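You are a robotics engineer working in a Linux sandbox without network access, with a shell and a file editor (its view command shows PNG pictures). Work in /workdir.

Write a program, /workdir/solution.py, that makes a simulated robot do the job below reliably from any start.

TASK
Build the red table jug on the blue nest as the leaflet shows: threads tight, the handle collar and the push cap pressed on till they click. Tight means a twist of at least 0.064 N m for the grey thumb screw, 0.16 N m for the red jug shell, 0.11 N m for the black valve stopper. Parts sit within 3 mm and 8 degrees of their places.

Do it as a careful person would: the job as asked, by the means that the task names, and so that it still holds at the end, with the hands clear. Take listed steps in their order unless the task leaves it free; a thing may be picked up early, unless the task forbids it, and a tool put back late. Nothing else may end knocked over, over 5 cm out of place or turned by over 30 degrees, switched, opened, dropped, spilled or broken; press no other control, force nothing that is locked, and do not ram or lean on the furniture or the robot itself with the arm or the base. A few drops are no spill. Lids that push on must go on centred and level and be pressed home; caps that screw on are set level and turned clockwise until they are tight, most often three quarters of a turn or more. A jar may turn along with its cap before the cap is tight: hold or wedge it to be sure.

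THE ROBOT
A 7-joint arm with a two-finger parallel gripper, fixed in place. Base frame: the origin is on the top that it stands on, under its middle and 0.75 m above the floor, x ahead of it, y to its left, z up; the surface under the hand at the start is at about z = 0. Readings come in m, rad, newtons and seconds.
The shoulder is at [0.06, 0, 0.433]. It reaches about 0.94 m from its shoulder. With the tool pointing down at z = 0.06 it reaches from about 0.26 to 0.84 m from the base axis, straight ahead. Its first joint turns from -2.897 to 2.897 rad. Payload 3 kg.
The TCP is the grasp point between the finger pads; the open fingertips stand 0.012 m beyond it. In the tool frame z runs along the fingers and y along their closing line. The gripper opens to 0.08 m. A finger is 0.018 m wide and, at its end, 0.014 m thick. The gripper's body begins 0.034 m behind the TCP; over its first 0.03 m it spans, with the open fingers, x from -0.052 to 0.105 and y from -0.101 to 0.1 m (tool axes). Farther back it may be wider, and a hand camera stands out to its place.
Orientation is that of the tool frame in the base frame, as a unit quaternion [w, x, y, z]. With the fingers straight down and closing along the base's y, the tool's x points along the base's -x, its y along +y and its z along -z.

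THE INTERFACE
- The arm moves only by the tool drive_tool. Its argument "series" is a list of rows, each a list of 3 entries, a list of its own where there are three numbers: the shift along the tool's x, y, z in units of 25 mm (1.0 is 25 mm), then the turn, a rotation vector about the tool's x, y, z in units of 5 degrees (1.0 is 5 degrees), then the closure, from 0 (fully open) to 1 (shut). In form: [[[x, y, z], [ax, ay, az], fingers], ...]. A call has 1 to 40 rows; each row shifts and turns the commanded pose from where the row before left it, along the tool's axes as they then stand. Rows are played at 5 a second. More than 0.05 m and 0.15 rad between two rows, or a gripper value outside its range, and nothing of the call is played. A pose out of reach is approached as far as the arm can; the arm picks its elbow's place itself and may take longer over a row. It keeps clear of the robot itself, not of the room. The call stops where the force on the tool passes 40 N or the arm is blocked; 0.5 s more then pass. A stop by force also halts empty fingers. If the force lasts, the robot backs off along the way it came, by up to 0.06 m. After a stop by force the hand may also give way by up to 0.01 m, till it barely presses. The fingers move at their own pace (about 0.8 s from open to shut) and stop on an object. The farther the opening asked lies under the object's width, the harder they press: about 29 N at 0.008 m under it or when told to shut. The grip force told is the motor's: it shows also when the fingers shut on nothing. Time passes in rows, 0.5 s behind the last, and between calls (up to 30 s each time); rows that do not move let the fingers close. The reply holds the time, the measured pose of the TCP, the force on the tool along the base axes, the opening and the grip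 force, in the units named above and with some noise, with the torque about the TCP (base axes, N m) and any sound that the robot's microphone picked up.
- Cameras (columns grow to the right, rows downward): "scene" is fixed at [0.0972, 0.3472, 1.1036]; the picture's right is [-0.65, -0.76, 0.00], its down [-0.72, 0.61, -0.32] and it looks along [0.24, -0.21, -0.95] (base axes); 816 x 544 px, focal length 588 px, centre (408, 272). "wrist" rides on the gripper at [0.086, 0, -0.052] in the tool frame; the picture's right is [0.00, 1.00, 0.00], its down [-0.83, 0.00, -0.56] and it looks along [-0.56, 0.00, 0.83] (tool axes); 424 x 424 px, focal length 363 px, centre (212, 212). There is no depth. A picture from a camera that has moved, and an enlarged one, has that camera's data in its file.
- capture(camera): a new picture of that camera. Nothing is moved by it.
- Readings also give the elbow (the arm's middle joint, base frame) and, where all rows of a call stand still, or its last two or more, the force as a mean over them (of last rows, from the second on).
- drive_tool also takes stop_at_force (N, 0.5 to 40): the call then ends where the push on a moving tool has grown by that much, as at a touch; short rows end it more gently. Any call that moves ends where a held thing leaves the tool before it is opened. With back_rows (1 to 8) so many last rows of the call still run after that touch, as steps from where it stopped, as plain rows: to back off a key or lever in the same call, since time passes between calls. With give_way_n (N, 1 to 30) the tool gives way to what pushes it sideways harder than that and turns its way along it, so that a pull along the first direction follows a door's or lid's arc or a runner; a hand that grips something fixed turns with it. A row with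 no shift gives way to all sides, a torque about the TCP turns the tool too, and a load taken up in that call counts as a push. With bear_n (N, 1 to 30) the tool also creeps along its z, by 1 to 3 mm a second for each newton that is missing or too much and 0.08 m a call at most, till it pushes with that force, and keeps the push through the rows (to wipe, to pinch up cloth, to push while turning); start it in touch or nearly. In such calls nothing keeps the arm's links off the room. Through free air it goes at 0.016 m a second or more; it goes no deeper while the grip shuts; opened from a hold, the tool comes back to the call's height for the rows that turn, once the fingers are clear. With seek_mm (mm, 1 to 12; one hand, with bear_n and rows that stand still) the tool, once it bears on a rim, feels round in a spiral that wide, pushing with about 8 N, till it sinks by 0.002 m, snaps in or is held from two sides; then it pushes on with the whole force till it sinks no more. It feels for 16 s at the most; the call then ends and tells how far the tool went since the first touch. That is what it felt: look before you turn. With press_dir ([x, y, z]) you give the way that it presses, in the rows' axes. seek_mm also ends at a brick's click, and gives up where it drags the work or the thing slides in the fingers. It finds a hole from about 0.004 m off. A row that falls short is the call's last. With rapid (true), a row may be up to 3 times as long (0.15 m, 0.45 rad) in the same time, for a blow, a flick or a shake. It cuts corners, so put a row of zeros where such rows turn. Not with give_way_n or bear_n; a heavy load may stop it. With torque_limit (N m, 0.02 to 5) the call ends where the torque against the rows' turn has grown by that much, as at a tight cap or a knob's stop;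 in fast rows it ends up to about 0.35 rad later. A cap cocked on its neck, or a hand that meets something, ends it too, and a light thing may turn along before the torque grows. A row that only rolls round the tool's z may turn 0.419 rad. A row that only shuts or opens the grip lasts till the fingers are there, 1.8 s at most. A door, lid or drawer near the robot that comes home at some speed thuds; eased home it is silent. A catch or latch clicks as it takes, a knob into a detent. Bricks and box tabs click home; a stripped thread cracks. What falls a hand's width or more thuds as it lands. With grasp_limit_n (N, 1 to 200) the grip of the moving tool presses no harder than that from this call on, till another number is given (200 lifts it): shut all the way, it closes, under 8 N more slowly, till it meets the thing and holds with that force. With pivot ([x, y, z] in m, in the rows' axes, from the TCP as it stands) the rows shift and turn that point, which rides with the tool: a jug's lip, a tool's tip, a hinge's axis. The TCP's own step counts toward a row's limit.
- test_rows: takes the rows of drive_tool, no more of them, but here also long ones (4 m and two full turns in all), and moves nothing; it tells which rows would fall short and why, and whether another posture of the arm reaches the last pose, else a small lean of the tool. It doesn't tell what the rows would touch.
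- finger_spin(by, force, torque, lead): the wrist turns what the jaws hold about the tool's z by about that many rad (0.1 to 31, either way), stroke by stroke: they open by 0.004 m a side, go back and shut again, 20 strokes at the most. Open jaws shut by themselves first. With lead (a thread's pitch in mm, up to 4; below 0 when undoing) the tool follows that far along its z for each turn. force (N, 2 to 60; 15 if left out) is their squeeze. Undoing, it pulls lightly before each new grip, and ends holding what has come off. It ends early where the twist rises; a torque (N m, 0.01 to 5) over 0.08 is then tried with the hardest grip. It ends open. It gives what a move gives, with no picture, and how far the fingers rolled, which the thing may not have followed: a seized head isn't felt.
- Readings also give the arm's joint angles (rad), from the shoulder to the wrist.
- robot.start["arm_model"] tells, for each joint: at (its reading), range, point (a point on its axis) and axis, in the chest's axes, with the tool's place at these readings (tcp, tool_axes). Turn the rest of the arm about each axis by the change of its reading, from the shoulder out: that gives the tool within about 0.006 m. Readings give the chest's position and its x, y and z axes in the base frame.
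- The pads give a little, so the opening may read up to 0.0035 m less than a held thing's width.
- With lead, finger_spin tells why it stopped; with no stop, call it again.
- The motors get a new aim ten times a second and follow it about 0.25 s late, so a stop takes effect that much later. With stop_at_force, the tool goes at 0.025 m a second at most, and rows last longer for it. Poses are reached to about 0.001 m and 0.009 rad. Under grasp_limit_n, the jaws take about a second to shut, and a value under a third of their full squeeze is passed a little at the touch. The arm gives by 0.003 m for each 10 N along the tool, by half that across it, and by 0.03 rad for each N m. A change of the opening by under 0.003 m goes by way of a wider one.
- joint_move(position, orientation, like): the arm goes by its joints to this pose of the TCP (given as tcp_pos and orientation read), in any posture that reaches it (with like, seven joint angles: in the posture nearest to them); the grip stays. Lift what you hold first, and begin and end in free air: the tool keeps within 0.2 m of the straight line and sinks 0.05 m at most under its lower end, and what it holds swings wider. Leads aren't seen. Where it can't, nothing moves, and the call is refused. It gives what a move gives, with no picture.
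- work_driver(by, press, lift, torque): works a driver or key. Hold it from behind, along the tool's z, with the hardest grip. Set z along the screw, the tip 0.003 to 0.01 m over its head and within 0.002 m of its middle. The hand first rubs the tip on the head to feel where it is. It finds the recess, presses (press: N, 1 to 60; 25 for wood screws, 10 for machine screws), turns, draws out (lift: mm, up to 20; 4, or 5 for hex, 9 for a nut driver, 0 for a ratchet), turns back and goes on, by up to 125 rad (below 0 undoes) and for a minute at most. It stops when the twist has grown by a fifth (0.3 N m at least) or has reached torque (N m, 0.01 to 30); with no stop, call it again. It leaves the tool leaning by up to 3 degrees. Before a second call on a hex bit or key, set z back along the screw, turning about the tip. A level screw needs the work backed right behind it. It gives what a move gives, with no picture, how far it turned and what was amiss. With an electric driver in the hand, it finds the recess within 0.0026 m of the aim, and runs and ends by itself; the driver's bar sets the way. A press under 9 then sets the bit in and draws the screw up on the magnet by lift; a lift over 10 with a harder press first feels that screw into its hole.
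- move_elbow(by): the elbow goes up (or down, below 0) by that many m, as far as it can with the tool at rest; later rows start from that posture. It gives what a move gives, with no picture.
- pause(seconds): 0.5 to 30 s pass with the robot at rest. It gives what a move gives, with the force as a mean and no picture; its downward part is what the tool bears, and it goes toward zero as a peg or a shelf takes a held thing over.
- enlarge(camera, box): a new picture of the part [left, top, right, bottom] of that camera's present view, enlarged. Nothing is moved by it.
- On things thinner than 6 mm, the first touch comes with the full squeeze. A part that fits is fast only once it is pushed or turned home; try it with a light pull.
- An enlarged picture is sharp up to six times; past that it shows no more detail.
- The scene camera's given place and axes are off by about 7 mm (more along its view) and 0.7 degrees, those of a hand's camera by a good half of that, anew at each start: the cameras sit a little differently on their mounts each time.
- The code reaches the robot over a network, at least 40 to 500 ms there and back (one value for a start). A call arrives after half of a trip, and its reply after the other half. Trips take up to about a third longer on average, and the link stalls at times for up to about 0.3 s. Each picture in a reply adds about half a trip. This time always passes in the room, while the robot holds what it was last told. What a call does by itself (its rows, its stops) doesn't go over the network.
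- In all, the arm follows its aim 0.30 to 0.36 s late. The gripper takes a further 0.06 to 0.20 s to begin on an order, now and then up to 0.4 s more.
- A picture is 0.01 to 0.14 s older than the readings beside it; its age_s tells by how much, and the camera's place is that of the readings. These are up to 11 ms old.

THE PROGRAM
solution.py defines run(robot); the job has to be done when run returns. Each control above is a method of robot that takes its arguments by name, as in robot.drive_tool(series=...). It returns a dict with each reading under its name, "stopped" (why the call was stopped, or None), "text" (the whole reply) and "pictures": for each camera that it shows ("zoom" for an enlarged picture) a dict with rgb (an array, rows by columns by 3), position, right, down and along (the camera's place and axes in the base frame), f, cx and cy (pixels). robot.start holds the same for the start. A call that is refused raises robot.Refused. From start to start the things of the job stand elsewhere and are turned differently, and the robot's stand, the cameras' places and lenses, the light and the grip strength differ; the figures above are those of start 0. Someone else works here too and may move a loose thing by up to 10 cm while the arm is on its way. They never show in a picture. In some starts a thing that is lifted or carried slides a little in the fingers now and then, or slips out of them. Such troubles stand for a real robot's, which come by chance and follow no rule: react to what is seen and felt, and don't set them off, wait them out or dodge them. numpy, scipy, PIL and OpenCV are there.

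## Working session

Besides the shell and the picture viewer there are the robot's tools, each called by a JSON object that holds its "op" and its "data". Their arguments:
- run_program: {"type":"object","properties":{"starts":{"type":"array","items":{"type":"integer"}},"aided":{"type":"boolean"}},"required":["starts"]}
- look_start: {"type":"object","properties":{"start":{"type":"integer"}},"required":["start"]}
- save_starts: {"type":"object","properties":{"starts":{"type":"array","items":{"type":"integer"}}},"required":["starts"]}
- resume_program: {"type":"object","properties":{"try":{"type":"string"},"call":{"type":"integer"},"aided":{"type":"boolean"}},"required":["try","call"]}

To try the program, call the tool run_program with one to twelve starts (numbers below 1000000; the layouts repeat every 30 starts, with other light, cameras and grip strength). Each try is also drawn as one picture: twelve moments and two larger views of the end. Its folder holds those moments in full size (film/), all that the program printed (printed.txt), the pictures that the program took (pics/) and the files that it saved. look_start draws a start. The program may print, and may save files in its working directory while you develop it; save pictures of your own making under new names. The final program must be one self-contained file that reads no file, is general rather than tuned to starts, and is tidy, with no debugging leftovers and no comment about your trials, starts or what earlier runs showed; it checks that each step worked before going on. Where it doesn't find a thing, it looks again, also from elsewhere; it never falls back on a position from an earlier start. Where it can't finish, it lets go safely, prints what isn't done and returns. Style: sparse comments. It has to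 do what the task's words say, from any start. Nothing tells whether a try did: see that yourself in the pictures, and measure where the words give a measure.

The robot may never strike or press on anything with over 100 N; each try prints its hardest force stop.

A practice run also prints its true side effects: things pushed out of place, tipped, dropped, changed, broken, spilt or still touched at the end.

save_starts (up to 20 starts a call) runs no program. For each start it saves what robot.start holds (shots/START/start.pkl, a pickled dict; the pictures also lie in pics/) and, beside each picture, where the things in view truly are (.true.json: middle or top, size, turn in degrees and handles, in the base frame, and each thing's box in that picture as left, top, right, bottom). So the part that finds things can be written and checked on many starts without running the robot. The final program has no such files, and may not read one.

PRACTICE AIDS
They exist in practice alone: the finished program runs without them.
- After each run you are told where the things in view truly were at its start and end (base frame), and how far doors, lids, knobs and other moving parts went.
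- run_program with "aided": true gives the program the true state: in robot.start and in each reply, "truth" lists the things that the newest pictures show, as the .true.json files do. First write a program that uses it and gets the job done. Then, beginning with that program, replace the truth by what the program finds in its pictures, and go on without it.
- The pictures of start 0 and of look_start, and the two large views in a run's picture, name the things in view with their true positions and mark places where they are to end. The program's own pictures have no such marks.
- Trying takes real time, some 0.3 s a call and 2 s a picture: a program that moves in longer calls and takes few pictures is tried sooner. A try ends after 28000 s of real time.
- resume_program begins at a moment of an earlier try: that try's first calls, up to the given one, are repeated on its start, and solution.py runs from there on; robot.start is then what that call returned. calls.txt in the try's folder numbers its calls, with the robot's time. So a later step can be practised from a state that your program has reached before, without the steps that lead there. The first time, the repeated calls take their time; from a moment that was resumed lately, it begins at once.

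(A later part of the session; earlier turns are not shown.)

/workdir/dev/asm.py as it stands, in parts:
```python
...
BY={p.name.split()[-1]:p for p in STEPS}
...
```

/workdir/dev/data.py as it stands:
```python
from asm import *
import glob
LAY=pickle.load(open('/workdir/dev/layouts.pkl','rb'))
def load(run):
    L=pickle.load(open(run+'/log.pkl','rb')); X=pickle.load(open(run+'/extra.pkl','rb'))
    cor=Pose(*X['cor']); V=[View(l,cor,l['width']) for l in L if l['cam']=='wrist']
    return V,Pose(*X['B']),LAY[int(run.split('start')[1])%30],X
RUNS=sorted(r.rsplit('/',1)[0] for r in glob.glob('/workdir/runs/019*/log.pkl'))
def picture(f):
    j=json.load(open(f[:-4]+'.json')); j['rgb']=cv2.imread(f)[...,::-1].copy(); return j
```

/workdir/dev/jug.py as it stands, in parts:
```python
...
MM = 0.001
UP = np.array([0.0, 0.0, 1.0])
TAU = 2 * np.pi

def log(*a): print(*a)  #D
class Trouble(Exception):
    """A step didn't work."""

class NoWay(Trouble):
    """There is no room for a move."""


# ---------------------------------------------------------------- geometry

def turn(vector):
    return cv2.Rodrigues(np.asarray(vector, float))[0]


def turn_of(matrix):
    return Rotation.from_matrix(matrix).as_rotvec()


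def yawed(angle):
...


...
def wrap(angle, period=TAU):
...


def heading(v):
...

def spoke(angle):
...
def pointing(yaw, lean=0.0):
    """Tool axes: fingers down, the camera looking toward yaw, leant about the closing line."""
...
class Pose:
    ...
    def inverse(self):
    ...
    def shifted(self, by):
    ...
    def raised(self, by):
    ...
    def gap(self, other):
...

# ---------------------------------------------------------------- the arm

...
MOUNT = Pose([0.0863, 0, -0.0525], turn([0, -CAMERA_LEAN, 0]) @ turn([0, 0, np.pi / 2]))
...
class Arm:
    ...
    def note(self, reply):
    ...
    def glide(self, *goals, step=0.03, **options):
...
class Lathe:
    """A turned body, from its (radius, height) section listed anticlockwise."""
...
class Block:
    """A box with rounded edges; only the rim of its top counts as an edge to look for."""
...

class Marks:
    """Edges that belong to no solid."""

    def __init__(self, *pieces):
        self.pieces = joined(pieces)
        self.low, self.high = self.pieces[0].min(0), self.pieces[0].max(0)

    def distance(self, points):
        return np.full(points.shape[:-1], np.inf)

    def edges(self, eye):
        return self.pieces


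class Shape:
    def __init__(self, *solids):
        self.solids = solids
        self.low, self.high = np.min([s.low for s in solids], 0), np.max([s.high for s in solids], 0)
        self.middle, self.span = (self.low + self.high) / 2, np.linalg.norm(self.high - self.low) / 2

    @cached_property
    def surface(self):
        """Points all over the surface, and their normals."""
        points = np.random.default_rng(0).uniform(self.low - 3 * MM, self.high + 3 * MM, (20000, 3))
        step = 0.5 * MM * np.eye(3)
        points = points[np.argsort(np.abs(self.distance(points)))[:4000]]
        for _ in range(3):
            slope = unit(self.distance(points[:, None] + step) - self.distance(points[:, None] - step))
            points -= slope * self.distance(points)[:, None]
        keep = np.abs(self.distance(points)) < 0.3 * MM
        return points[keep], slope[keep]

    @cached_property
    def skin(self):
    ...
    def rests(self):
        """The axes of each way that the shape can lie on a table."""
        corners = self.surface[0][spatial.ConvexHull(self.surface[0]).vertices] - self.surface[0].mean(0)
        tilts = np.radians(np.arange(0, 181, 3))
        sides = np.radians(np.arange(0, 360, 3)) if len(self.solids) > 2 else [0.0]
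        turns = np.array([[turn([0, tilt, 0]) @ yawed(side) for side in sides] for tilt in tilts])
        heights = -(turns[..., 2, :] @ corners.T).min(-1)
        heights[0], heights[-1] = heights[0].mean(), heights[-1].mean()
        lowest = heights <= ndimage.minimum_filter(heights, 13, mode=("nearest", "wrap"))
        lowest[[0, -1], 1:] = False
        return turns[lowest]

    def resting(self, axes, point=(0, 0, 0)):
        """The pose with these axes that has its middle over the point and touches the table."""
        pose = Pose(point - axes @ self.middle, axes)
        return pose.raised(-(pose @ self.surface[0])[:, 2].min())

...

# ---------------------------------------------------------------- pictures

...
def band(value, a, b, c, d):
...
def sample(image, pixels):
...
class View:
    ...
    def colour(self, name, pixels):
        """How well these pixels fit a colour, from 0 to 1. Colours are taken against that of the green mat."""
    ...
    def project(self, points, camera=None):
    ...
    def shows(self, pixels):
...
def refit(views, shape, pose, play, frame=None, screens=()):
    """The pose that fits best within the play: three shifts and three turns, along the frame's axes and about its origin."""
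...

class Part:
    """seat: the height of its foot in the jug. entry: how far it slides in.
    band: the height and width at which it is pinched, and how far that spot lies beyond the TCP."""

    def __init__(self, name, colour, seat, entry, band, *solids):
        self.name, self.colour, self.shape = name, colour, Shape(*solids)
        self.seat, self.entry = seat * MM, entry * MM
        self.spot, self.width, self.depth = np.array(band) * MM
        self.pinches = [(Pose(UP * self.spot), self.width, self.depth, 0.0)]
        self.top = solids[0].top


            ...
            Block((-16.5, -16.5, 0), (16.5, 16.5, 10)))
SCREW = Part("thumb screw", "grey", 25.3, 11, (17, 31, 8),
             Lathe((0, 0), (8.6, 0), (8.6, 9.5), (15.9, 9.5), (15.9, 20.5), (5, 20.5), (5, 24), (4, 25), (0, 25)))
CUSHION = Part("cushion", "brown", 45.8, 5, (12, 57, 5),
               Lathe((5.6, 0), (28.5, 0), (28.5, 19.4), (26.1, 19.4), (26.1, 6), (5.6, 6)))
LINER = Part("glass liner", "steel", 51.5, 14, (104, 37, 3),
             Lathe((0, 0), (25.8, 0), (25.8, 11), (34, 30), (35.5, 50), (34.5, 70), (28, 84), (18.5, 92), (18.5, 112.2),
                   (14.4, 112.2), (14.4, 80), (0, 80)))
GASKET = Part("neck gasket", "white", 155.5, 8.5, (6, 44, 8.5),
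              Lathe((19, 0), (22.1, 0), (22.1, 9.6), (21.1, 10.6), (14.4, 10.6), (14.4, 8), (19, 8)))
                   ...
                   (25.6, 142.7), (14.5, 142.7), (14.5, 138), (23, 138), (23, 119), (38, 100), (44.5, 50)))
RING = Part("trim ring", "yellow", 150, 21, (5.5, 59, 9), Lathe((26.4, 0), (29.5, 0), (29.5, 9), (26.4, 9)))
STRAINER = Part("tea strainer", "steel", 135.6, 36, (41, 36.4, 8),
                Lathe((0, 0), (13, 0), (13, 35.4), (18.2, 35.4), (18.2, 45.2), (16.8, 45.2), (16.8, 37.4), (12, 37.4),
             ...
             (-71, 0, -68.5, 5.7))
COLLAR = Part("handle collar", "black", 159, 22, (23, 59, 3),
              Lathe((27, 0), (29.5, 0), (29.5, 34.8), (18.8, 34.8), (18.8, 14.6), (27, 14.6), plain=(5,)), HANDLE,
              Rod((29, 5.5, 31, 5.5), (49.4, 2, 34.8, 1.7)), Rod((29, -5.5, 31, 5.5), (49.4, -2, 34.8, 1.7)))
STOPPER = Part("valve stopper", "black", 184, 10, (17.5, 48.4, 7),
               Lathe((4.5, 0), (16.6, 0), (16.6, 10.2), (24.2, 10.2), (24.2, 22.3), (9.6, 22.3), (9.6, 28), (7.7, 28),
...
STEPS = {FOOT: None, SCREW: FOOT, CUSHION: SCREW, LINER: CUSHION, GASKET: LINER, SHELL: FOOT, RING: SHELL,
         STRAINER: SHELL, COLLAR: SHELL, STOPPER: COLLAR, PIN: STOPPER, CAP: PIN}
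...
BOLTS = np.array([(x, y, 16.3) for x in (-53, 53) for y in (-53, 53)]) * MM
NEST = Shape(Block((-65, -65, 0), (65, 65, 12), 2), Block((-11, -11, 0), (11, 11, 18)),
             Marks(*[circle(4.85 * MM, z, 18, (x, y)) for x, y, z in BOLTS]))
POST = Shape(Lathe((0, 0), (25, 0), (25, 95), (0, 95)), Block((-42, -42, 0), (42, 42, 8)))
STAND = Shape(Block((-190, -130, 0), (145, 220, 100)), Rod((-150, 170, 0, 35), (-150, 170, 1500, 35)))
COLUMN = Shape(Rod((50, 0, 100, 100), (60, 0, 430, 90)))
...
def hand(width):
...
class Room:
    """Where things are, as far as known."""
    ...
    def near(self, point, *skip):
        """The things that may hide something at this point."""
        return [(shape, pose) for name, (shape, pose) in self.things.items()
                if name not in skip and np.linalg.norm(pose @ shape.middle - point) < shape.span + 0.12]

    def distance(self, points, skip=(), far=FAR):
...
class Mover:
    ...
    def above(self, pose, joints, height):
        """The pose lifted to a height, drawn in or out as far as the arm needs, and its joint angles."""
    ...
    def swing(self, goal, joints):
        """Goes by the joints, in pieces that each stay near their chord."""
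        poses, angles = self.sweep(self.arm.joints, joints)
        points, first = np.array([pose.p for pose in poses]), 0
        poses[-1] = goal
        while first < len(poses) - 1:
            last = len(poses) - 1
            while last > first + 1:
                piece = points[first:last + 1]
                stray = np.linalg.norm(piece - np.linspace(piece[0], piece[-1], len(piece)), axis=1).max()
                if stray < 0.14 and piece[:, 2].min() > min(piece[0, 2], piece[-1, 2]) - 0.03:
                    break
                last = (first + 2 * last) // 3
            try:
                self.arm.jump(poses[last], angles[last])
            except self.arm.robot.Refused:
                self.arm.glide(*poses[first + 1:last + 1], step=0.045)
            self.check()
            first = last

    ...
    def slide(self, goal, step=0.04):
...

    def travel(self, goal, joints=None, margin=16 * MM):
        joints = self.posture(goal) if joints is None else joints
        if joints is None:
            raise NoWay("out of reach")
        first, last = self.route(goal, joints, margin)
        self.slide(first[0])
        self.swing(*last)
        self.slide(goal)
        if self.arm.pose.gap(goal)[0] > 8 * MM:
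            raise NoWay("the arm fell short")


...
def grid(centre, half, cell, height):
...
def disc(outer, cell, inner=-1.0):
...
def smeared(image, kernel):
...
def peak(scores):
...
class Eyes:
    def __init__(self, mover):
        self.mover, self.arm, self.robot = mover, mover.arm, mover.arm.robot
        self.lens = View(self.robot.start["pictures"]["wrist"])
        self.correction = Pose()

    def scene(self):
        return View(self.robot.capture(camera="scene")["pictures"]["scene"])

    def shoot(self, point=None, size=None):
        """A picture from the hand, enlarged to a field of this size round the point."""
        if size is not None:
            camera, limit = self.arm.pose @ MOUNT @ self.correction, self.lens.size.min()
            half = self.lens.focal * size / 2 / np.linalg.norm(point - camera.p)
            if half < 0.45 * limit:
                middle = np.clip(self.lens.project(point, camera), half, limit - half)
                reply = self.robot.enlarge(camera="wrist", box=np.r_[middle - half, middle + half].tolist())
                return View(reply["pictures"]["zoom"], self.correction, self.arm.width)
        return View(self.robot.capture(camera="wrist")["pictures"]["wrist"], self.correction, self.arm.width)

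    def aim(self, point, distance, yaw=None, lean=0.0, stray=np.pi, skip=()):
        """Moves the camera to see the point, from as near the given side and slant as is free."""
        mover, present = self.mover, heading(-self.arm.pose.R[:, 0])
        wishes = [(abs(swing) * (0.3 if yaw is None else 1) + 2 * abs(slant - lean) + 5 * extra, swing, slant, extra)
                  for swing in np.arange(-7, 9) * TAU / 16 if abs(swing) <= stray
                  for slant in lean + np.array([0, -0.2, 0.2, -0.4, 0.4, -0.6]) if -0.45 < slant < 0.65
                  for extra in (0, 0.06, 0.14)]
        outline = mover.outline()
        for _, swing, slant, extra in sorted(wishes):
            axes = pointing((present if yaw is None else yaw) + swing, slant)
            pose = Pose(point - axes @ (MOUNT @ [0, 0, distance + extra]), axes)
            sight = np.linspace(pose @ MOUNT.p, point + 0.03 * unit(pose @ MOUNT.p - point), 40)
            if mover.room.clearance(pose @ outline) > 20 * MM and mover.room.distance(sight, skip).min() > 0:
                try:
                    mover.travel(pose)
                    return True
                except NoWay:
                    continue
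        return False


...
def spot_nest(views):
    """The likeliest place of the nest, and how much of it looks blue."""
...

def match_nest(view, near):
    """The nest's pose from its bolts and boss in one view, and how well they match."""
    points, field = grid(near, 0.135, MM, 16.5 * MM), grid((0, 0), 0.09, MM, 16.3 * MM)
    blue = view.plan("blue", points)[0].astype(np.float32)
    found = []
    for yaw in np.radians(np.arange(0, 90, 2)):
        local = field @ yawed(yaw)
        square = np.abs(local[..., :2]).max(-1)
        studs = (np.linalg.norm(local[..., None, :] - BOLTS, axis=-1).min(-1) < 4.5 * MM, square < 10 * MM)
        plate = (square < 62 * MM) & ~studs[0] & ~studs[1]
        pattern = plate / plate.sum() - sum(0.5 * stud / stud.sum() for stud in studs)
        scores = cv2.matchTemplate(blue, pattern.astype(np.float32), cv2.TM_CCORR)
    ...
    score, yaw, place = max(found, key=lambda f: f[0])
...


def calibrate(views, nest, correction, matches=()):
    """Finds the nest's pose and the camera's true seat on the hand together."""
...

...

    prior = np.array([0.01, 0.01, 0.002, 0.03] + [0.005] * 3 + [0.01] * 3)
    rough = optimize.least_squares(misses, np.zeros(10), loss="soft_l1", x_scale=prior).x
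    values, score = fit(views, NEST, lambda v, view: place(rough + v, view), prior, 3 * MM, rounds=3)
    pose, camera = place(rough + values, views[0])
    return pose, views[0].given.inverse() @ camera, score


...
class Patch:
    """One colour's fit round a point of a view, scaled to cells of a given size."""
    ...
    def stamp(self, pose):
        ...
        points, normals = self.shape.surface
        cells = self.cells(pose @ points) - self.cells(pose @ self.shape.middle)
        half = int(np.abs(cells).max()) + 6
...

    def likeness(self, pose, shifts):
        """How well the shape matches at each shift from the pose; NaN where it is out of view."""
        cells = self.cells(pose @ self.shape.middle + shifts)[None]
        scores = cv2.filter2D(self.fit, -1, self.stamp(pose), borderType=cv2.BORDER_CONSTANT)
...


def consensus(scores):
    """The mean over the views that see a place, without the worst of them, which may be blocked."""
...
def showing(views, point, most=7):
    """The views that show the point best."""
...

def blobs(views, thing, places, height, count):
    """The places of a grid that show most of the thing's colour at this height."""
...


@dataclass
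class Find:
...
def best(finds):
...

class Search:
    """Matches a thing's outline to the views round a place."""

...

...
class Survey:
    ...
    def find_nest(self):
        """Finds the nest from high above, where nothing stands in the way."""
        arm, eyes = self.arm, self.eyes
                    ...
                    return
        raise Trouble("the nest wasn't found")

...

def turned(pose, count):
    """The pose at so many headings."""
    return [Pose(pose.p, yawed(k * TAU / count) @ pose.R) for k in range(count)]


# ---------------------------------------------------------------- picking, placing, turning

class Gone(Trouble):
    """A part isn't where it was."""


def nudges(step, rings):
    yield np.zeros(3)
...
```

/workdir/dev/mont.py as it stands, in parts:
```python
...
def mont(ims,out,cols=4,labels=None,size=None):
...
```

```bash
cd /workdir
python3 - <<'P'
s=open('src/b_shapes.py').read()
s=s.replace('''class Marks:''','''class Wedge:
    """The convex body spanned by its corners."""

    def __init__(self, *corners):
        corners = np.array(corners) * MM
        self.planes = spatial.ConvexHull(corners).equations
        self.low, self.high = corners.min(0), corners.max(0)

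    def distance(self, points):
        return (points @ self.planes[:, :3].T + self.planes[:, 3]).max(-1)


class Heap:
    """The cells of a plan that are taken, up to a height."""

    def __init__(self, taken, cell, height):
        self.cell, self.field = cell, (ndimage.distance_transform_edt(np.pad(~taken, ((0, 1), (0, 1)))) * cell)[:-1, :-1] - cell / 2
        self.high = np.array([len(taken) // 2 * cell] * 2 + [height])
        self.low = self.high * [-1, -1, 0]

    def distance(self, points):
        cells = np.clip(np.rint((points - self.low) / self.cell), 0, len(self.field) - 1).astype(int)
        return np.maximum(self.field[cells[..., 0], cells[..., 1]], points[..., 2] - self.high[2])


class Marks:''')
s=s.replace('np.pad(~taken, ((0, 1), (0, 1)))) * cell)[:-1, :-1] - cell / 2','~taken) - 0.5) * cell')
s=s.replace('''    @cached_property
    def rests(self):''','''    @cached_property
    def core(self):
        return self.surface[0].mean(0)

    @cached_property
    def rests(self):''')
s=s.replace("vertices] - self.surface[0].mean(0)","vertices] - self.core")
s=s.replace("that has its middle over the point","that has its core over the point").replace("Pose(point - axes @ self.middle, axes)","Pose(point - axes @ self.core, axes)")
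s=s.replace("np.radians(np.arange(0, 360, 3)) if len(self.solids) > 2 else [0.0]","[0.0] if self.round else np.radians(np.arange(0, 360, 3))")
s=s.replace('''np.linalg.norm(self.high - self.low) / 2
''','''np.linalg.norm(self.high - self.low) / 2
        self.round = abs(self.middle[0]) < MM
''')
s=s.replace('''        lowest[[0, -1], 1:] = False
''','''        lowest[:4, 1:] = lowest[-4:, 1:] = False
''')
open('src/b_shapes.py','w').write(s)

s=open('src/d_parts.py').read()
s=s.replace('''class Part:
    """seat''','''class Thing:
    """mark: the height of a section that shows its colour from all sides."""

    def __init__(self, name, colour, mark, *solids):
        self.name, self.colour, self.mark, self.shape = name, colour, mark * MM, Shape(*solids)


class Part(Thing):
    """seat''')
s=s.replace("        self.name, self.colour, self.shape = name, colour, Shape(*solids)\n","        super().__init__(name, colour, band[0], *solids)\n")
for a,b in (('"grey", 25.3','"grey", 25.2'),('"brown", 45.8','"brown", 45.3'),('"steel", 51.5','"steel", 51.7'),('"white", 155.5','"white", 155.8'),('"yellow", 150','"yellow", 149.3'),('"steel", 135.6','"steel", 135.2'),('"black", 159','"black", 158'),('"black", 184','"black", 183.2')): s=s.replace(a,b)
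s=s.replace('''POST = Shape(Lathe((0, 0), (25, 0), (25, 95), (0, 95)), Block((-42, -42, 0), (42, 42, 8)))
''','''POST = Thing("post", "white", 8, Lathe((0, 0), (25, 0), (25, 96), (0, 96)), Block((-42, -42, 0), (42, 42, 8)))
LEAFLET = Shape(Wedge(*[(x, y, z) for x in (-214, 214) for y, z in ((-4, 0), (148, 270), (196, 270), (196, 0))]))
''')
open('src/d_parts.py','w').write(s)

s=open('src/g_find.py').read()
a=s.index('def blobs'); b=s.index('@dataclass')
s=s[:a]+'''def blobs(views, thing, places, upright):
    """The places of a grid that show most of the thing's colour, the best first."""
    cell, points = np.linalg.norm(places[1, 0] - places[0, 0]), thing.shape.surface[0]
    if upright:
        height, radii = thing.mark, np.linalg.norm(points[np.abs(points[:, 2] - thing.mark) < 3 * MM, :2], axis=1)
        inner, outer = radii.min() * (thing in (RING, GASKET)) - cell / 2, radii.max()
    else:
        inner, outer = -1, thing.shape.high[1]
        height = min(outer, thing.shape.high[2] / 2 + 0.01)
    plans = [view.plan(thing.colour, places + UP * height) for view in views]
    plan = consensus(np.array([np.where(seen, fit, np.nan) for fit, seen in plans], np.float32))
    scores = smeared(plan, disc(outer, cell, inner)) - 0.7 * smeared(plan, disc(outer + 0.016, cell, outer + 0.005))
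    tops = (scores == ndimage.maximum_filter(scores, int(2 * min(outer, 0.03) / cell) + 3)) & (scores > 0.04)
    return places[tops][np.argsort(-scores[tops])]


'''+s[b:]
s=s.replace("self.cells(pose @ self.shape.middle)","self.cells(pose @ self.shape.core)").replace("self.cells(pose @ self.shape.middle + shifts)","self.cells(pose @ self.shape.core + shifts)")
a=s.index('class Search')
s=s[:a]+'''def leading(finds, count, apart=0.0):
    """The best finds, each turned against those before it by at least an angle."""
    kept = []
    for find in sorted(finds, key=lambda find: -find.score):
        if len(kept) < count and all(find.pose.gap(other.pose)[1] >= apart for other in kept):
            kept.append(find)
    return kept


class Search:
    """Matches a thing's outline to the views round a point."""

    def __init__(self, views, thing, point, half):
        self.shape, self.point, self.half = thing.shape, point, half
        self.cell = max(self.shape.span / 26, 1.4 * MM)
        reach = np.linalg.norm(self.shape.skin - self.shape.core, axis=1).max()
        self.patches = [Patch(view, thing, point, 1.2 * (half + reach) + 0.015, self.cell) for view in showing(views, point)]

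    def match(self, pose, half, lifts=(0,)):
        if not self.patches:
            return Find(0.0, pose)
        shifts = np.vstack([grid((0, 0), half, self.cell, lift).reshape(-1, 3) for lift in lifts])
        scores = consensus(np.array([patch.likeness(pose, shifts) for patch in self.patches]))
        return Find(scores.max(), pose.shifted(shifts[scores.argmax()]))

    def lying(self, axes, lifts=(0,)):
        return self.match(self.shape.resting(axes, self.point), self.half, lifts)

    def climb(self, find, *steps):
        """Turns and shifts the match as long as that betters it."""
        for step in steps:
            for _ in range(5):
                core = find.pose @ self.shape.core
                poses = [Pose(core, turn(step * axis) @ find.pose.R) @ Pose(-self.shape.core) for axis in np.r_[np.eye(3), -np.eye(3)]]
                poses = [pose.raised(max(-(pose @ self.shape.skin)[:, 2].min(), 0)) for pose in poses]
                found = best(self.match(pose, 3 * self.cell, np.arange(-1, 3) * self.cell) for pose in poses)
                if found.score <= find.score:
                    break
                find = found
        return find

    def any_way(self, rests):
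        """The best matches for lying in one of these ways at any heading, also on top of something."""
        finds = [self.lying(yawed(yaw) @ axes, (0, 0.006, 0.012, 0.02)) for axes in rests
                 for yaw in ([0] if self.shape.round and abs(axes[2, 2]) > 0.99 else np.arange(20) * TAU / 20)]
        finds = leading(finds, 4, 0.6)
        return finds if self.shape.round else leading([self.climb(find, 0.2, 0.1) for find in finds], 2, 0.3)


def confirm(views, thing, find, play, room):
    """Fits a find's edges, and adds the share of them that is seen to its score."""
    views, pose = showing(views, find.pose @ thing.shape.core, 5), find.pose
    if not views:
        return Find(0.0, pose)
    for _ in range(1 + (play[3] > 0)):
        pose, score = refit(views, thing.shape, pose, play, screens=room.near(pose.p, thing))
    return Find(find.score + score, pose)
'''
open('src/g_find.py','w').write(s)

s=open('src/e_plan.py').read()
s=s.replace('''        return [(shape, pose) for name, (shape, pose) in self.things.items()
                if name not in skip and np.linalg.norm(pose @ shape.middle - point) < shape.span + 0.12]
''','''        return [(shape, pose) for thing, (shape, pose) in self.things.items()
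                if isinstance(thing, Thing) and thing not in skip and np.linalg.norm(pose @ shape.middle - point) < shape.span + 0.1]

    def put(self, thing, pose):
        self.things[thing] = thing.shape, pose
''')
s=s.replace('''            except self.arm.robot.Refused:
                self.arm.glide(*poses[first + 1:last + 1], step=0.045)
''','''            except self.arm.robot.Refused as refusal:
                raise NoWay(str(refusal)) from None
''')
s=s.replace('''    def travel(self''','''    def rise(self, height):
        lifted = self.above(self.arm.pose, self.arm.joints, height)
        self.slide(lifted[0] if lifted else self.arm.pose.raised(height - self.arm.pose.p[2]))

    def travel(self''')
open('src/e_plan.py','w').write(s)

s=open('src/f_eyes.py').read()
s=s.replace('''        self.correction = Pose()

    def scene''','''        self.correction, self.tint = Pose(), None

    def scene''')
a=s.index('    def shoot'); b=s.index('    def aim')
s=s[:a]+'''    def shoot(self, point=None, size=None):
        """A picture from the hand, enlarged to a field of this size round the point."""
        camera, limit = self.arm.pose @ MOUNT @ self.correction, self.lens.size.min()
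        half = np.inf if size is None else self.lens.focal * size / 2 / np.linalg.norm(point - camera.p)
        if half < 0.45 * limit:
            middle = np.clip(self.lens.project(point, camera), half, limit - half)
            picture = self.robot.enlarge(camera="wrist", box=np.r_[middle - half, middle + half].tolist())["pictures"]["zoom"]
        else:
            picture = self.robot.capture(camera="wrist")["pictures"]["wrist"]
        view = View(picture, self.correction, self.arm.width)
        view.hand = self.arm.pose.shifted(self.arm.bias)
        if self.tint is not None:
            view.balance[:2] = self.tint
        return view

    def orbit(self, point, distance, sides, size=None, skip=()):
        """Pictures of the point from these sides, counted from the way that the arm reaches out."""
        views = []
        for i, side in enumerate(sides[::1 if self.arm.joints[6] > -0.8 else -1]):
            if self.aim(point, distance, heading(point) + side, 0.35 * (i % 2), 0.8, skip):
                views.append(self.shoot(point, size))
        return views

'''+s[b:]
s=s.replace('''                except NoWay:
                    continue''','''                except NoWay as trouble:
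                    log('aim', trouble)  #D
                    continue''')
a=s.index('def match_nest'); b=s.index('def calibrate')
s=s[:a]+'''def match_nest(views, near):
    """The nest's pose in each view, at the heading that suits them all, and how well it matches."""
    points, field = grid(near, 0.135, 1.5 * MM, 14 * MM), grid((0, 0), 0.09, 1.5 * MM, 16.3 * MM)
    plans = [view.plan("blue", points)[0].astype(np.float32) for view in views]
    found = []
    for yaw in np.radians(np.arange(0, 90, 2)):
        local = field @ yawed(yaw)
        square = np.abs(local[..., :2]).max(-1)
        others = (np.linalg.norm(local[..., None, :] - BOLTS, axis=-1).min(-1) < 4.5 * MM, square < 10 * MM,
                  np.abs(square - 0.074) < 7 * MM)
        plate = (square < 63 * MM) & ~others[0] & ~others[1]
        pattern = plate / plate.sum() - sum(weight * area / area.sum() for weight, area in zip((0.25, 0.25, 0.5), others))
        tables = [cv2.matchTemplate(plan, pattern.astype(np.float32), cv2.TM_CCORR) for plan in plans]
        found.append([(Pose(points[60:, 60:][peak(table)] * [1, 1, 0], yawed(yaw)), table.max()) for table in tables])
    return max(found, key=lambda matches: sum(score for _, score in matches))


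'''+s[b:]
s=s.replace("prior = np.array([0.01, 0.01, 0.002, 0.03]","prior = np.array([0.01, 0.01, 0.1 * MM, 0.03]")
s=s.replace('''    pose, camera = place(rough + values, views[0])
    return pose, views''','''    pose, camera = place(rough + values, views[0])
    return Pose(pose.p * [1, 1, 0], pose.R), views''')
s+='''

def reading_bias(views):
    """How far the arm's readings lie beside the places that its camera is told."""
    gaps = np.concatenate([view.hand.p - view.given @ MOUNT.inverse().p for view in views])
    terms = np.vstack([np.c_[np.eye(3)[:, :2], view.hand.R] for view in views])
    return np.r_[optimize.least_squares(lambda x: (terms @ x - gaps / MM), np.zeros(5), loss="soft_l1", f_scale=0.2).x[:2] * MM, 0]
'''
open('src/f_eyes.py','w').write(s)
P
cat > src/h_survey.py <<'P'
# ---------------------------------------------------------------- the bench

class Ground:
    """Where the views show the bare mat, on a plan round the nest."""

    def __init__(self, views, frame, cell, room):
        self.frame, self.cell, self.points = frame, cell, grid((0, 0), 0.81, cell, 0)
        self.mat, self.count, total = np.zeros((3, *self.points.shape[:2]), np.float32)
        for view in views:
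            covered = np.zeros_like(view.clear)
            for name, (shape, pose) in room.things.items():
                if isinstance(name, Thing) or name in ("stand", "nest", "leaflet"):
                    cv2.fillConvexPoly(covered, cv2.convexHull(np.rint(view.project(pose @ shape.skin)).astype(np.int32)), 1)
            pixels = view.project(frame @ self.points)
            seen = view.shows(pixels) & (sample(cv2.dilate(covered, np.ones((9, 9))), pixels) == 0)
            fit = view.colour("mat", pixels) * seen
            self.mat, self.count, total = np.maximum(self.mat, fit), self.count + seen, total + fit
        self.share = total / np.maximum(self.count, 1)

    def leaflet(self):
        """The pose of the middle of the leaflet's front edge, and how well its outline matches."""
        taken, field = np.where(self.count > 0, 1 - self.mat, 0.5), grid((0, 0), 0.26, self.cell, 0)
        finds = []
        for yaw in (np.arange(4)[:, None] * TAU / 4 + np.radians(np.arange(-6, 7, 1.5))).ravel():
            x, y, _ = np.moveaxis(field @ yawed(yaw), -1, 0)
            inside, around = (np.abs(x) < 0.21) & (y > 0) & (y < 0.12), (np.abs(x) < 0.24) & (y > -0.03) & (y < 0.06)
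            around &= ~inside
            scores = smeared(taken, (inside / inside.sum() - around / around.sum()).astype(np.float32))
            x, y, _ = np.moveaxis(self.points @ yawed(yaw), -1, 0)
            scores[(y < 0.1) | (y > 0.45) | (np.abs(x) > 0.3)] = 0
            finds.append(Find(scores.max(), self.frame @ Pose(self.points[peak(scores)], yawed(yaw))))
        return best(finds)

    def edge(self, axis, side):
        """Where the mat ends to one side of the nest, or else as far as it was seen."""
        places = side * np.moveaxis(self.points[..., axis], axis, 0)[::side, 0]
        seen = np.moveaxis((self.count > 0) & (np.abs(self.points[..., 1 - axis]) < 0.56), axis, 0)[::side]
        share = np.moveaxis(self.share, axis, 0)[::side]
        span = round(0.018 / self.cell)
        both = seen[:-span] & seen[span:]
        drops = ((share[:-span] - share[span:]) * both).sum(1) / np.maximum(both.sum(1), 0.15 / self.cell)
        drops = ndimage.uniform_filter1d(drops, span) * (places[:-span] > 0.28)
        if drops.max() > 0.2:
            return side * (places[drops.argmax()] + span * self.cell / 2)
        return side * places[(share * seen).sum(1) > 0.05 / self.cell].max()


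class Survey:
    """Finds the nest, the bench's furniture and the parts."""
    SURE = 0.93
    STANDING, ASKEW = np.array([4 * MM, 4 * MM, 0.5 * MM, 0, 0, 0]), np.array([3 * MM] * 3 + [0.07] * 3)

    def __init__(self, eyes):
        self.eyes, self.mover, self.arm, self.room = eyes, eyes.mover, eyes.arm, eyes.mover.room
        self.views = []
        self.nest = self.low = self.high = None

    def look_round(self):
        eyes, room = self.eyes, self.room
        self.find_nest()
        self.calibrate(0.46, np.linspace(-1.8, 3.4, 7))
        self.map_bench()
        self.views += self.sweep(0)
        self.map_bench()
        room.floor = 0.15
        self.calibrate(0.25, (-1.2, 0.9, 3.0))
        self.map_bench()
        self.find_standing()
        self.find_collar()
        for part in STEPS:
            if part not in room.things:
                self.hunt(part, self.views, self.places(), True)
        self.map_clutter()
        room.floor = 0.0

    def find_nest(self):
        """Finds the nest from high above, where nothing stands in the way."""
        arm, eyes = self.arm, self.eyes
        views = [View(arm.robot.start["pictures"][camera]) for camera in ("scene", "wrist")]
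        self.room.things["camera"] = Shape(Block((-60, -60, -60), (60, 60, 60), 30)), views[0].camera
        self.mover.rise(0.34)
        self.room.floor = 0.28
        for bearing in (None, 0.0, 0.9, -0.9, 1.7, -1.7):
            if bearing is not None:
                self.mover.travel(Pose(0.38 * spoke(np.array(bearing)) + 0.4 * UP, pointing(bearing, 0.2)))
                views = views[-4:] + [eyes.shoot(), eyes.scene()]
            near, score = spot_nest(views)
            if score > (0.8 if bearing is None else 0.55) and eyes.aim(near, 0.44, heading(near), 0.2):
                (self.nest, score), = match_nest([eyes.shoot()], near)
                log('nest', self.nest.p, score)  #D
                if score > 0.45:
                    return
        raise Trouble("the nest wasn't found")

    def calibrate(self, distance, sides):
        eyes = self.eyes
        for shift in (0, 0.4, -0.3):
            self.views += eyes.orbit(self.nest.p + 0.012 * UP, distance, np.array(sides) + shift, skip=("nest",))
            eyes.tint = np.median([view.balance[:2] for view in self.views], 0)
            for view in self.views:
                view.balance[:2] = eyes.tint
            views = [view for view in self.views if view.shows(view.project(self.nest @ BOLTS)).all()]
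            matches = [(view, pose) for view, (pose, score) in zip(views, match_nest(views, self.nest.p)) if score > 0.4]
            if len(matches) < 3:
                continue
            yaw = heading(self.nest.R[:, 0])
            nest = Pose(self.nest.p, yawed(yaw + wrap(heading(matches[0][1].R[:, 0]) - yaw, TAU / 4)))
            nest, correction, score = calibrate(views, nest, eyes.correction, matches)
            log('cal', len(views), len(matches), nest.p / MM, np.degrees(heading(nest.R[:, 0])), correction.p / MM, np.degrees(turn_of(correction.R)), score, reading_bias(self.views) / MM)  #D
            if score > 0.45:
                self.nest, eyes.correction, self.arm.bias = nest, correction, reading_bias(self.views)
                self.arm.note(self.arm.reply)
                for view in self.views:
                    view.camera = view.given @ correction
                return
        raise Trouble("the nest couldn't be measured")

    def map_bench(self):
        """The leaflet stands at the back; that tells the nest's right and left, and where to expect walls."""
        things = self.room.things
        things.pop("leaflet", None)
        leaflet = Ground(self.views, self.nest, 6 * MM, self.room).leaflet()
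        if leaflet.score < 0.4:
            raise Trouble("the leaflet wasn't found")
        quarters = np.round(heading(self.nest.R.T @ leaflet.pose.R[:, 0]) / (TAU / 4))
        self.nest = self.nest @ Pose(R=yawed(quarters * TAU / 4))
        things["nest"], things["leaflet"] = (NEST, self.nest), (LEAFLET, leaflet.pose)
        ground = Ground(self.views, self.nest, 4.5 * MM, self.room)
        self.low, self.high = (np.array([ground.edge(axis, side) for axis in (0, 1)]) for side in (-1, 1))
        left, back = self.low[0] / MM + 5, self.high[1] / MM - 5
        things["walls"] = Shape(Block((-1500, back, 0), (1500, 1500, 1500)), Block((-1500, -1500, 0), (left, 1500, 1500))), self.nest
        log('bench', np.degrees(heading(self.nest.R[:, 0])), leaflet.score, self.nest.inverse() @ leaflet.pose.p / MM, self.low / MM, self.high / MM)  #D

    def sweep(self, phase):
        """Pictures of the whole bench."""
        views = []
        for i, y in enumerate((0.22, 0.02, -0.18)):
            for j, x in enumerate(np.linspace(-0.42, 0.42, 5)[::(-1) ** i]):
                point = self.nest @ [x, y, 0.03]
                if np.linalg.norm(point) > 0.17 and self.eyes.aim(point, 0.45, heading(point) + 0.5 * (-1) ** (i + j + phase) + phase, 0.3):
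                    views.append(self.eyes.shoot())
        return views

    def places(self, near=None, half=0.0):
        if near is not None:
            return grid(near, half, 3 * MM, 0)
        x, y = np.meshgrid(*[np.arange(max(a, -0.7), min(b, 0.7), 4 * MM) for a, b in zip(self.low, self.high)], indexing="ij")
        return self.nest @ np.stack([x, y, np.zeros_like(x)], -1)

    def vacant(self, thing, pose):
        """Whether no other known thing stands there."""
        skip = [name for name in self.room.things if name in (thing, "clutter", "tall", "nest")]
        return all(np.linalg.norm((pose @ thing.shape.core - place @ shape.core)[:2]) > 0.8 * shape.high[1] or not shape.round
                   for shape, place in self.room.near(pose.p, thing)) and self.room.distance(pose @ thing.shape.skin, skip).min() > -5 * MM

    def standing(self, thing, views, places):
        """Likely places where the thing stands upright, the best first."""
        shape, axes = thing.shape, self.nest.R
        spots = [spot for spot in blobs(views, thing, places, True) if self.room.distance(spot + 0.02 * UP, ("clutter", "tall")) > 0]
        finds = [Search(views, thing, spot + shape.core[2] * UP, 0.015).lying(axes) for spot in spots[:9]]
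        finds = leading([find for find in finds if find.score > 0.25 and self.vacant(thing, find.pose)], 3)
        return leading([confirm(views, thing, find, self.STANDING, self.room) for find in finds], 3)

    def fallen(self, part, views, places, count, rests=None):
        """Likely poses of the part lying in any way, the best first."""
        spots = [spot for spot in blobs(views, part, places, False) if self.vacant(part, Pose(spot + 0.3 * UP))]
        finds = []
        for spot in spots[:count]:
            search = Search(views, part, spot + min(part.shape.high[1], part.top / 2) * UP, min(0.5 * part.shape.span, 0.03) + 0.006)
            finds += search.any_way(part.shape.rests if rests is None else rests)
        return leading([confirm(views, part, find, self.ASKEW, self.room) for find in leading(finds, 4)], 3)

    def find_standing(self):
        things = [POST] + [part for part in STEPS if part is not COLLAR]
        finds = [(find, thing) for thing in things for find in self.standing(thing, self.views, self.places())]
        for find, thing in sorted(finds, key=lambda pair: -pair[0].score):
            log('cand', thing.name, find.score, find.pose.p / MM)  #D
            if find.score > self.SURE - 0.2 * (thing is POST) and thing not in self.room.things and self.vacant(thing, find.pose):
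                self.room.put(thing, find.pose)

    def find_collar(self):
        if POST not in self.room.things and not self.hunt(POST, self.views, self.places(), True):
            log('no post')  #D
        if POST in self.room.things:
            hung = self.room.pose(POST).raised(POST.shape.high[2] - COLLAR.shape.solids[0].section[4, 1])
            search = Search(self.views, COLLAR, hung.p, 0.02)
            find = best(search.match(pose, 3 * MM) for pose in turned(hung, 48))
            log('hung', find.score)  #D
            if find.score > 0.3 and self.accept(COLLAR, confirm(self.close_views(COLLAR, find.pose), COLLAR, find, self.ASKEW, self.room)):
                return
        self.hunt(COLLAR, self.views, self.places(), False)

    def accept(self, thing, find):
        log('accept', thing.name, find.score, find.pose and find.pose.p / MM, find.pose and find.pose.R[2])  #D
        if find.score > self.SURE:
            self.room.put(thing, find.pose)
        return find.score > self.SURE

    def close_views(self, thing, pose):
        return self.eyes.orbit(pose @ thing.shape.core, 0.3, (-1.3, 0.1, 1.5, 2.9), max(0.11, 3.4 * thing.shape.span), (thing, "clutter"))

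    def hunt(self, thing, views, places, upright):
        """Goes to look closely at the likeliest places that the views show; tells whether the thing was found."""
        finds = self.standing(thing, views, places) if upright else self.fallen(thing, views, places, 3)
        tried = []
        for find in finds:
            middle = find.pose @ thing.shape.core
            log('hunt', thing.name, upright, find.score, middle / MM)  #D
            if any(np.linalg.norm(middle - other) < thing.shape.span / 2 for other in tried):
                continue
            tried.append(middle)
            close, around = self.close_views(thing, find.pose), self.places(middle, thing.shape.span + 0.02)
            if not close:
                continue
            found = best(self.standing(thing, close, around) if upright else self.fallen(thing, close, around, 1))
            if found.score < self.SURE + 0.1 and not upright:
                sides = [0.0] if thing.shape.round else np.arange(8) * TAU / 8
                leaning = [turn([0, tilt, 0]) @ yawed(side) for tilt in (0.65, 1.3, 1.9, 2.5) for side in sides]
                found = best([found, *self.fallen(thing, close, around, 1, leaning)])
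            if self.accept(thing, found):
                return True
        return False

    def relocate(self, part, near):
        """Finds a part that was moved or dropped near a point, or else anywhere on the bench."""
        self.room.things.pop(part, None)
        self.mover.rise(0.21)
        self.room.floor = 0.15
        try:
            for attempt in range(3):
                if attempt == 0 and near is not None:
                    views, places = self.eyes.orbit(near * [1, 1, 0], 0.4, (-1.0, 0.3, 1.6, 2.9), skip=list(self.room.things)), self.places(near, 0.2)
                else:
                    views, places = self.sweep(attempt), self.places()
                if views and part is not COLLAR:
                    find = best(self.standing(part, views, places))
                    if find.score > self.SURE and self.hunt(part, views, self.places(find.pose.p, part.shape.span + 0.02), False):
                        return
                if views and self.hunt(part, views, places, False):
                    return
        finally:
            self.room.floor = 0.0
        raise Lost(f"the {part.name} wasn't found")

    def map_clutter(self):
        """Whatever else covers the mat: small things count as low, large ones as tall."""
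        cell = 3 * MM
        ground = Ground(self.views, self.nest, cell, self.room)
        within = ((ground.points[..., :2] > self.low + 0.012) & (ground.points[..., :2] < self.high + [1, -0.012])).all(-1)
        taken = ndimage.binary_opening((ground.count > 0) & (ground.mat < 0.4) & within, np.ones((3, 3)))
        tall = cv2.morphologyEx(taken.astype(np.uint8), cv2.MORPH_OPEN, np.uint8(disc(0.045, cell) > 0)) > 0
        for name, cells, height in (("clutter", taken & (ground.count > 1), 0.024), ("tall", tall, 0.27)):
            if cells.any():
                self.room.things[name] = Shape(Heap(cells, cell, height)), self.nest
        self.ground = ground  #D
P
python3 - <<'P'
s=open('/workdir/src/a_core.py').read()
s=s.replace('''class NoWay(Trouble):
    """There is no room for a move."""
''','''class NoWay(Trouble):
    """There is no room for a move."""


class Gone(Trouble):
    """A part isn't where it was."""


class Lost(Trouble):
    """A part is nowhere to be seen."""
''').replace('def log(*a): print(*a)  #D','LOG = [print]  #D\ndef log(*a): LOG[0](*a)  #D')
s=s.replace('''# ---------------------------------------------------------------- the arm''','''def turned(pose, count):
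    """The pose at so many headings."""
    return [Pose(pose.p, yawed(k * TAU / count) @ pose.R) for k in range(count)]


# ---------------------------------------------------------------- the arm''')
open('/workdir/src/a_core.py','w').write(s)
s=open('/workdir/src/i_grasp.py').read(); s=s[:s.index('\n\ndef turned')]; open('/workdir/src/i_grasp.py','w').write(s)
s=open('/workdir/src/j_hands.py').read(); s=s.replace('''class Gone(Trouble):
    """A part isn't where it was."""


''',''); open('/workdir/src/j_hands.py','w').write(s)
P
dev/build.sh
cat > /tmp/a.py <<'P'
import sys; sys.path.insert(0,'/workdir/dev')
from data import *
import jug, types
from mont import mont
jug.LOG[0]=lambda *a: a[0] in ('bench',) and print(*a)
ims=[]
for r in RUNS:
    V,B,T,X=load(r); bal=np.median([v.balance for v in V],0)
    for v in V: v.balance[:2]=bal[:2]
    s=Survey.__new__(Survey); s.room=Room(); s.nest=B@Pose(R=yawed(np.pi/2)); t0=time.time()
    s.views=V[1:8]; s.map_bench(); s.views=V; s.map_bench(); t1=time.time()
    s.find_standing(); t2=time.time()
    print(r[-2:],np.degrees(heading(B.R[:,0])).round(1),'leaf',B.inverse()@T['leaflet']['centre']*1000-[0,96,133] if 'leaflet' in T else '',round(t1-t0),round(t2-t1),{n:(np.linalg.norm((s.room.pose(p).p-T[n]['centre'])[:2])*1000).round(1).item() if p in s.room.things else None for n,p in BY.items() if n!='collar'},B.inverse()@s.room.pose(POST).p if POST in s.room.things else None)
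    s.map_clutter(); g=s.ground; P=B@g.points
    im=np.dstack([g.share*120,g.mat*200*(g.count>0),np.minimum(g.count,3)*40]).astype(np.uint8)
    for n,c in(('clutter',(255,0,0)),('tall',(255,0,255))):
        if n in s.room.things: im[s.room.things[n][0].distance(g.points)<0]=c
    ims.append(np.ascontiguousarray(im.transpose(1,0,2)[::-1][90:-120]))
mont(ims,'view/m.png',3,[r[-2:] for r in RUNS])
P
timeout 570 python3 /tmp/a.py
```

```text
bench 179.93192272854773 0.891473 [-42. 240.   0.] [-571.5 -351. ] [562.5 441. ]
bench 179.93192272854773 0.9654259 [-36. 240.   0.] [-576.  -355.5] [612. 441.]
t1 179.9 leaf [-33.159 242.409  -1.437] 3 16 {'foot': 0.7, 'screw': 0.9, 'cushion': 2.1, 'liner': 1.9, 'gasket': 1.0, 'shell': 2.4, 'ring': 0.3, 'strainer': 1.9, 'stopper': 1.0, 'pin': 1.4, 'cap': 0.7} [ 0.271  0.176 -0.001]
bench -179.44385668410231 0.9012862 [-42. 246.   0.] [-571.5 -351. ] [531. 441.]
bench -179.44385668410231 0.9772214 [-30. 246.   0.] [-576.  -355.5] [616.5 441. ]
11 -179.4 leaf [-32.95  244.808   0.163] 2 14 {'foot': 1.2, 'screw': 0.8, 'cushion': 2.6, 'liner': 3.1, 'gasket': 0.2, 'shell': 2.5, 'ring': 1.2, 'strainer': 1.5, 'stopper': 2.1, 'pin': 1.4, 'cap': 2.1} None
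bench -135.05324144748784 0.86031103 [-12. 234.   0.] [-567. -351.] [526.5 436.5]
bench -135.05324144748784 0.9582974 [-12. 234.   0.] [-576.  -355.5] [612. 441.]
23 -135.1 leaf [-14.133 234.725   0.353] 2 16 {'foot': 1.2, 'screw': 0.2, 'cushion': 0.8, 'liner': 1.0, 'gasket': 0.9, 'shell': 0.8, 'ring': 0.6, 'strainer': 1.0, 'stopper': 1.1, 'pin': 1.0, 'cap': 1.3} [ 0.27   0.176 -0.001]
bench -179.35851045463687 0.8874194 [-18. 234.   0.] [-571.5 -351. ] [571.5 436.5]
bench -179.35851045463687 0.98357975 [-24. 234.   0.] [-576. -351.] [616.5 441. ]
26 -179.4 leaf [-32.462 229.807  -0.899] 2 14 {'foot': 2.0, 'screw': 2.2, 'cushion': 2.4, 'liner': 1.7, 'gasket': 2.4, 'shell': 1.8, 'ring': 2.1, 'strainer': 0.9, 'stopper': 2.0, 'pin': 2.1, 'cap': 3.8} [ 0.27   0.174 -0.001]
bench -135.08579060205273 0.82529455 [-30. 240.   0.] [-571.5 -351. ] [531.  427.5]
bench -135.08579060205273 0.9324409 [-18. 240.   0.] [-576.  -355.5] [612. 441.]
28 -135.1 leaf [-20.581 237.477   1.042] 2 16 {'foot': 1.1, 'screw': 0.4, 'cushion': 0.2, 'liner': 0.6, 'gasket': 0.7, 'shell': 0.8, 'ring': 0.8, 'strainer': 0.9, 'stopper': 0.3, 'pin': 0.5, 'cap': 0.2} [ 0.269  0.174 -0.001]
bench -134.6747132702125 0.87237495 [-18. 234.   0.] [-567. -351.] [531. 432.]
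bench -134.6747132702125 0.97482544 [  0. 234.   0.] [-571.5 -351. ] [616.5 441. ]
t3 -134.7 leaf [ -5.354 229.599  -1.62 ] 2 12 {'foot': 2.0, 'screw': 2.5, 'cushion': 1.0, 'liner': 1.1, 'gasket': 1.8, 'shell': 2.6, 'ring': 1.6, 'strainer': 2.7, 'stopper': 3.2, 'pin': 2.1, 'cap': 1.3} [ 0.27   0.175 -0.   ]
bench -134.2982635087163 0.88305706 [ -6. 240.   0.] [-567. -351.] [522. 441.]
bench -134.2982635087163 0.9768624 [-18. 240.   0.] [-576. -351.] [616.5 441. ]
t5 -134.3 leaf [-16.095 238.112  -1.806] 2 15 {'foot': 2.1, 'screw': 2.1, 'cushion': 2.4, 'liner': 1.3, 'gasket': 0.9, 'shell': 2.4, 'ring': 1.9, 'strainer': 1.9, 'stopper': 2.0, 'pin': 0.4, 'cap': 1.9} [ 0.274  0.169 -0.002]
bench -90.12896516211418 0.86882144 [-18. 240.   0.] [-450. -351.] [553.5 436.5]
bench -90.12896516211418 0.9621134 [ -6. 240.   0.] [-576.  -355.5] [612. 441.]
t6 -90.1 leaf [-10.194 239.878  -0.704] 2 16 {'foot': 1.5, 'screw': 0.9, 'cushion': 1.6, 'liner': 0.7, 'gasket': 0.8, 'shell': 0.9, 'ring': 0.7, 'strainer': 0.8, 'stopper': 0.3, 'pin': 0.8, 'cap': 0.4} [ 0.27   0.176 -0.002]
bench -89.9569212960221 0.8968356 [  0. 234.   0.] [-558. -351.] [513.  436.5]
bench -89.9569212960221 0.978482 [-24. 234.   0.] [-576. -351.] [666. 441.]
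t7 -90.0 leaf [-19.731 237.011  -0.733] 2 16 {'foot': 1.4, 'screw': 1.8, 'cushion': 1.3, 'liner': None, 'gasket': 1.7, 'shell': None, 'ring': 1.6, 'strainer': 0.3, 'stopper': 1.8, 'pin': 1.3, 'cap': 0.7} [ 0.27   0.174 -0.002]
bench -89.93690019472791 0.8770743 [-36. 234.   0.] [-571.5 -351. ] [580.5 436.5]
bench -89.93690019472791 0.98639315 [-18. 234.   0.] [-576.  -355.5] [612. 441.]
t8 -89.9 leaf [-22.324 231.875   0.165] 2 15 {'foot': 0.7, 'screw': 1.1, 'cushion': 1.0, 'liner': 0.6, 'gasket': 0.5, 'shell': 1.4, 'ring': 1.2, 'strainer': 1.2, 'stopper': 0.6, 'pin': 1.7, 'cap': 0.9} [ 0.27   0.175 -0.001]
bench -136.12675994446508 0.8487489 [ 36. 240.   0.] [-571.5 -351. ] [531.  436.5]
bench -136.12675994446508 0.9473593 [ 42. 240.   0.] [-576.  -355.5] [607.5 436.5]
t9 -136.1 leaf [ 39.462 237.856  -0.661] 2 17 {'foot': 3.7, 'screw': 5.2, 'cushion': 3.9, 'liner': 3.7, 'gasket': 1.6, 'shell': 6.0, 'ring': 0.6, 'strainer': 1.3, 'stopper': 3.0, 'pin': None, 'cap': 3.2} [ 0.269  0.18  -0.001]
```

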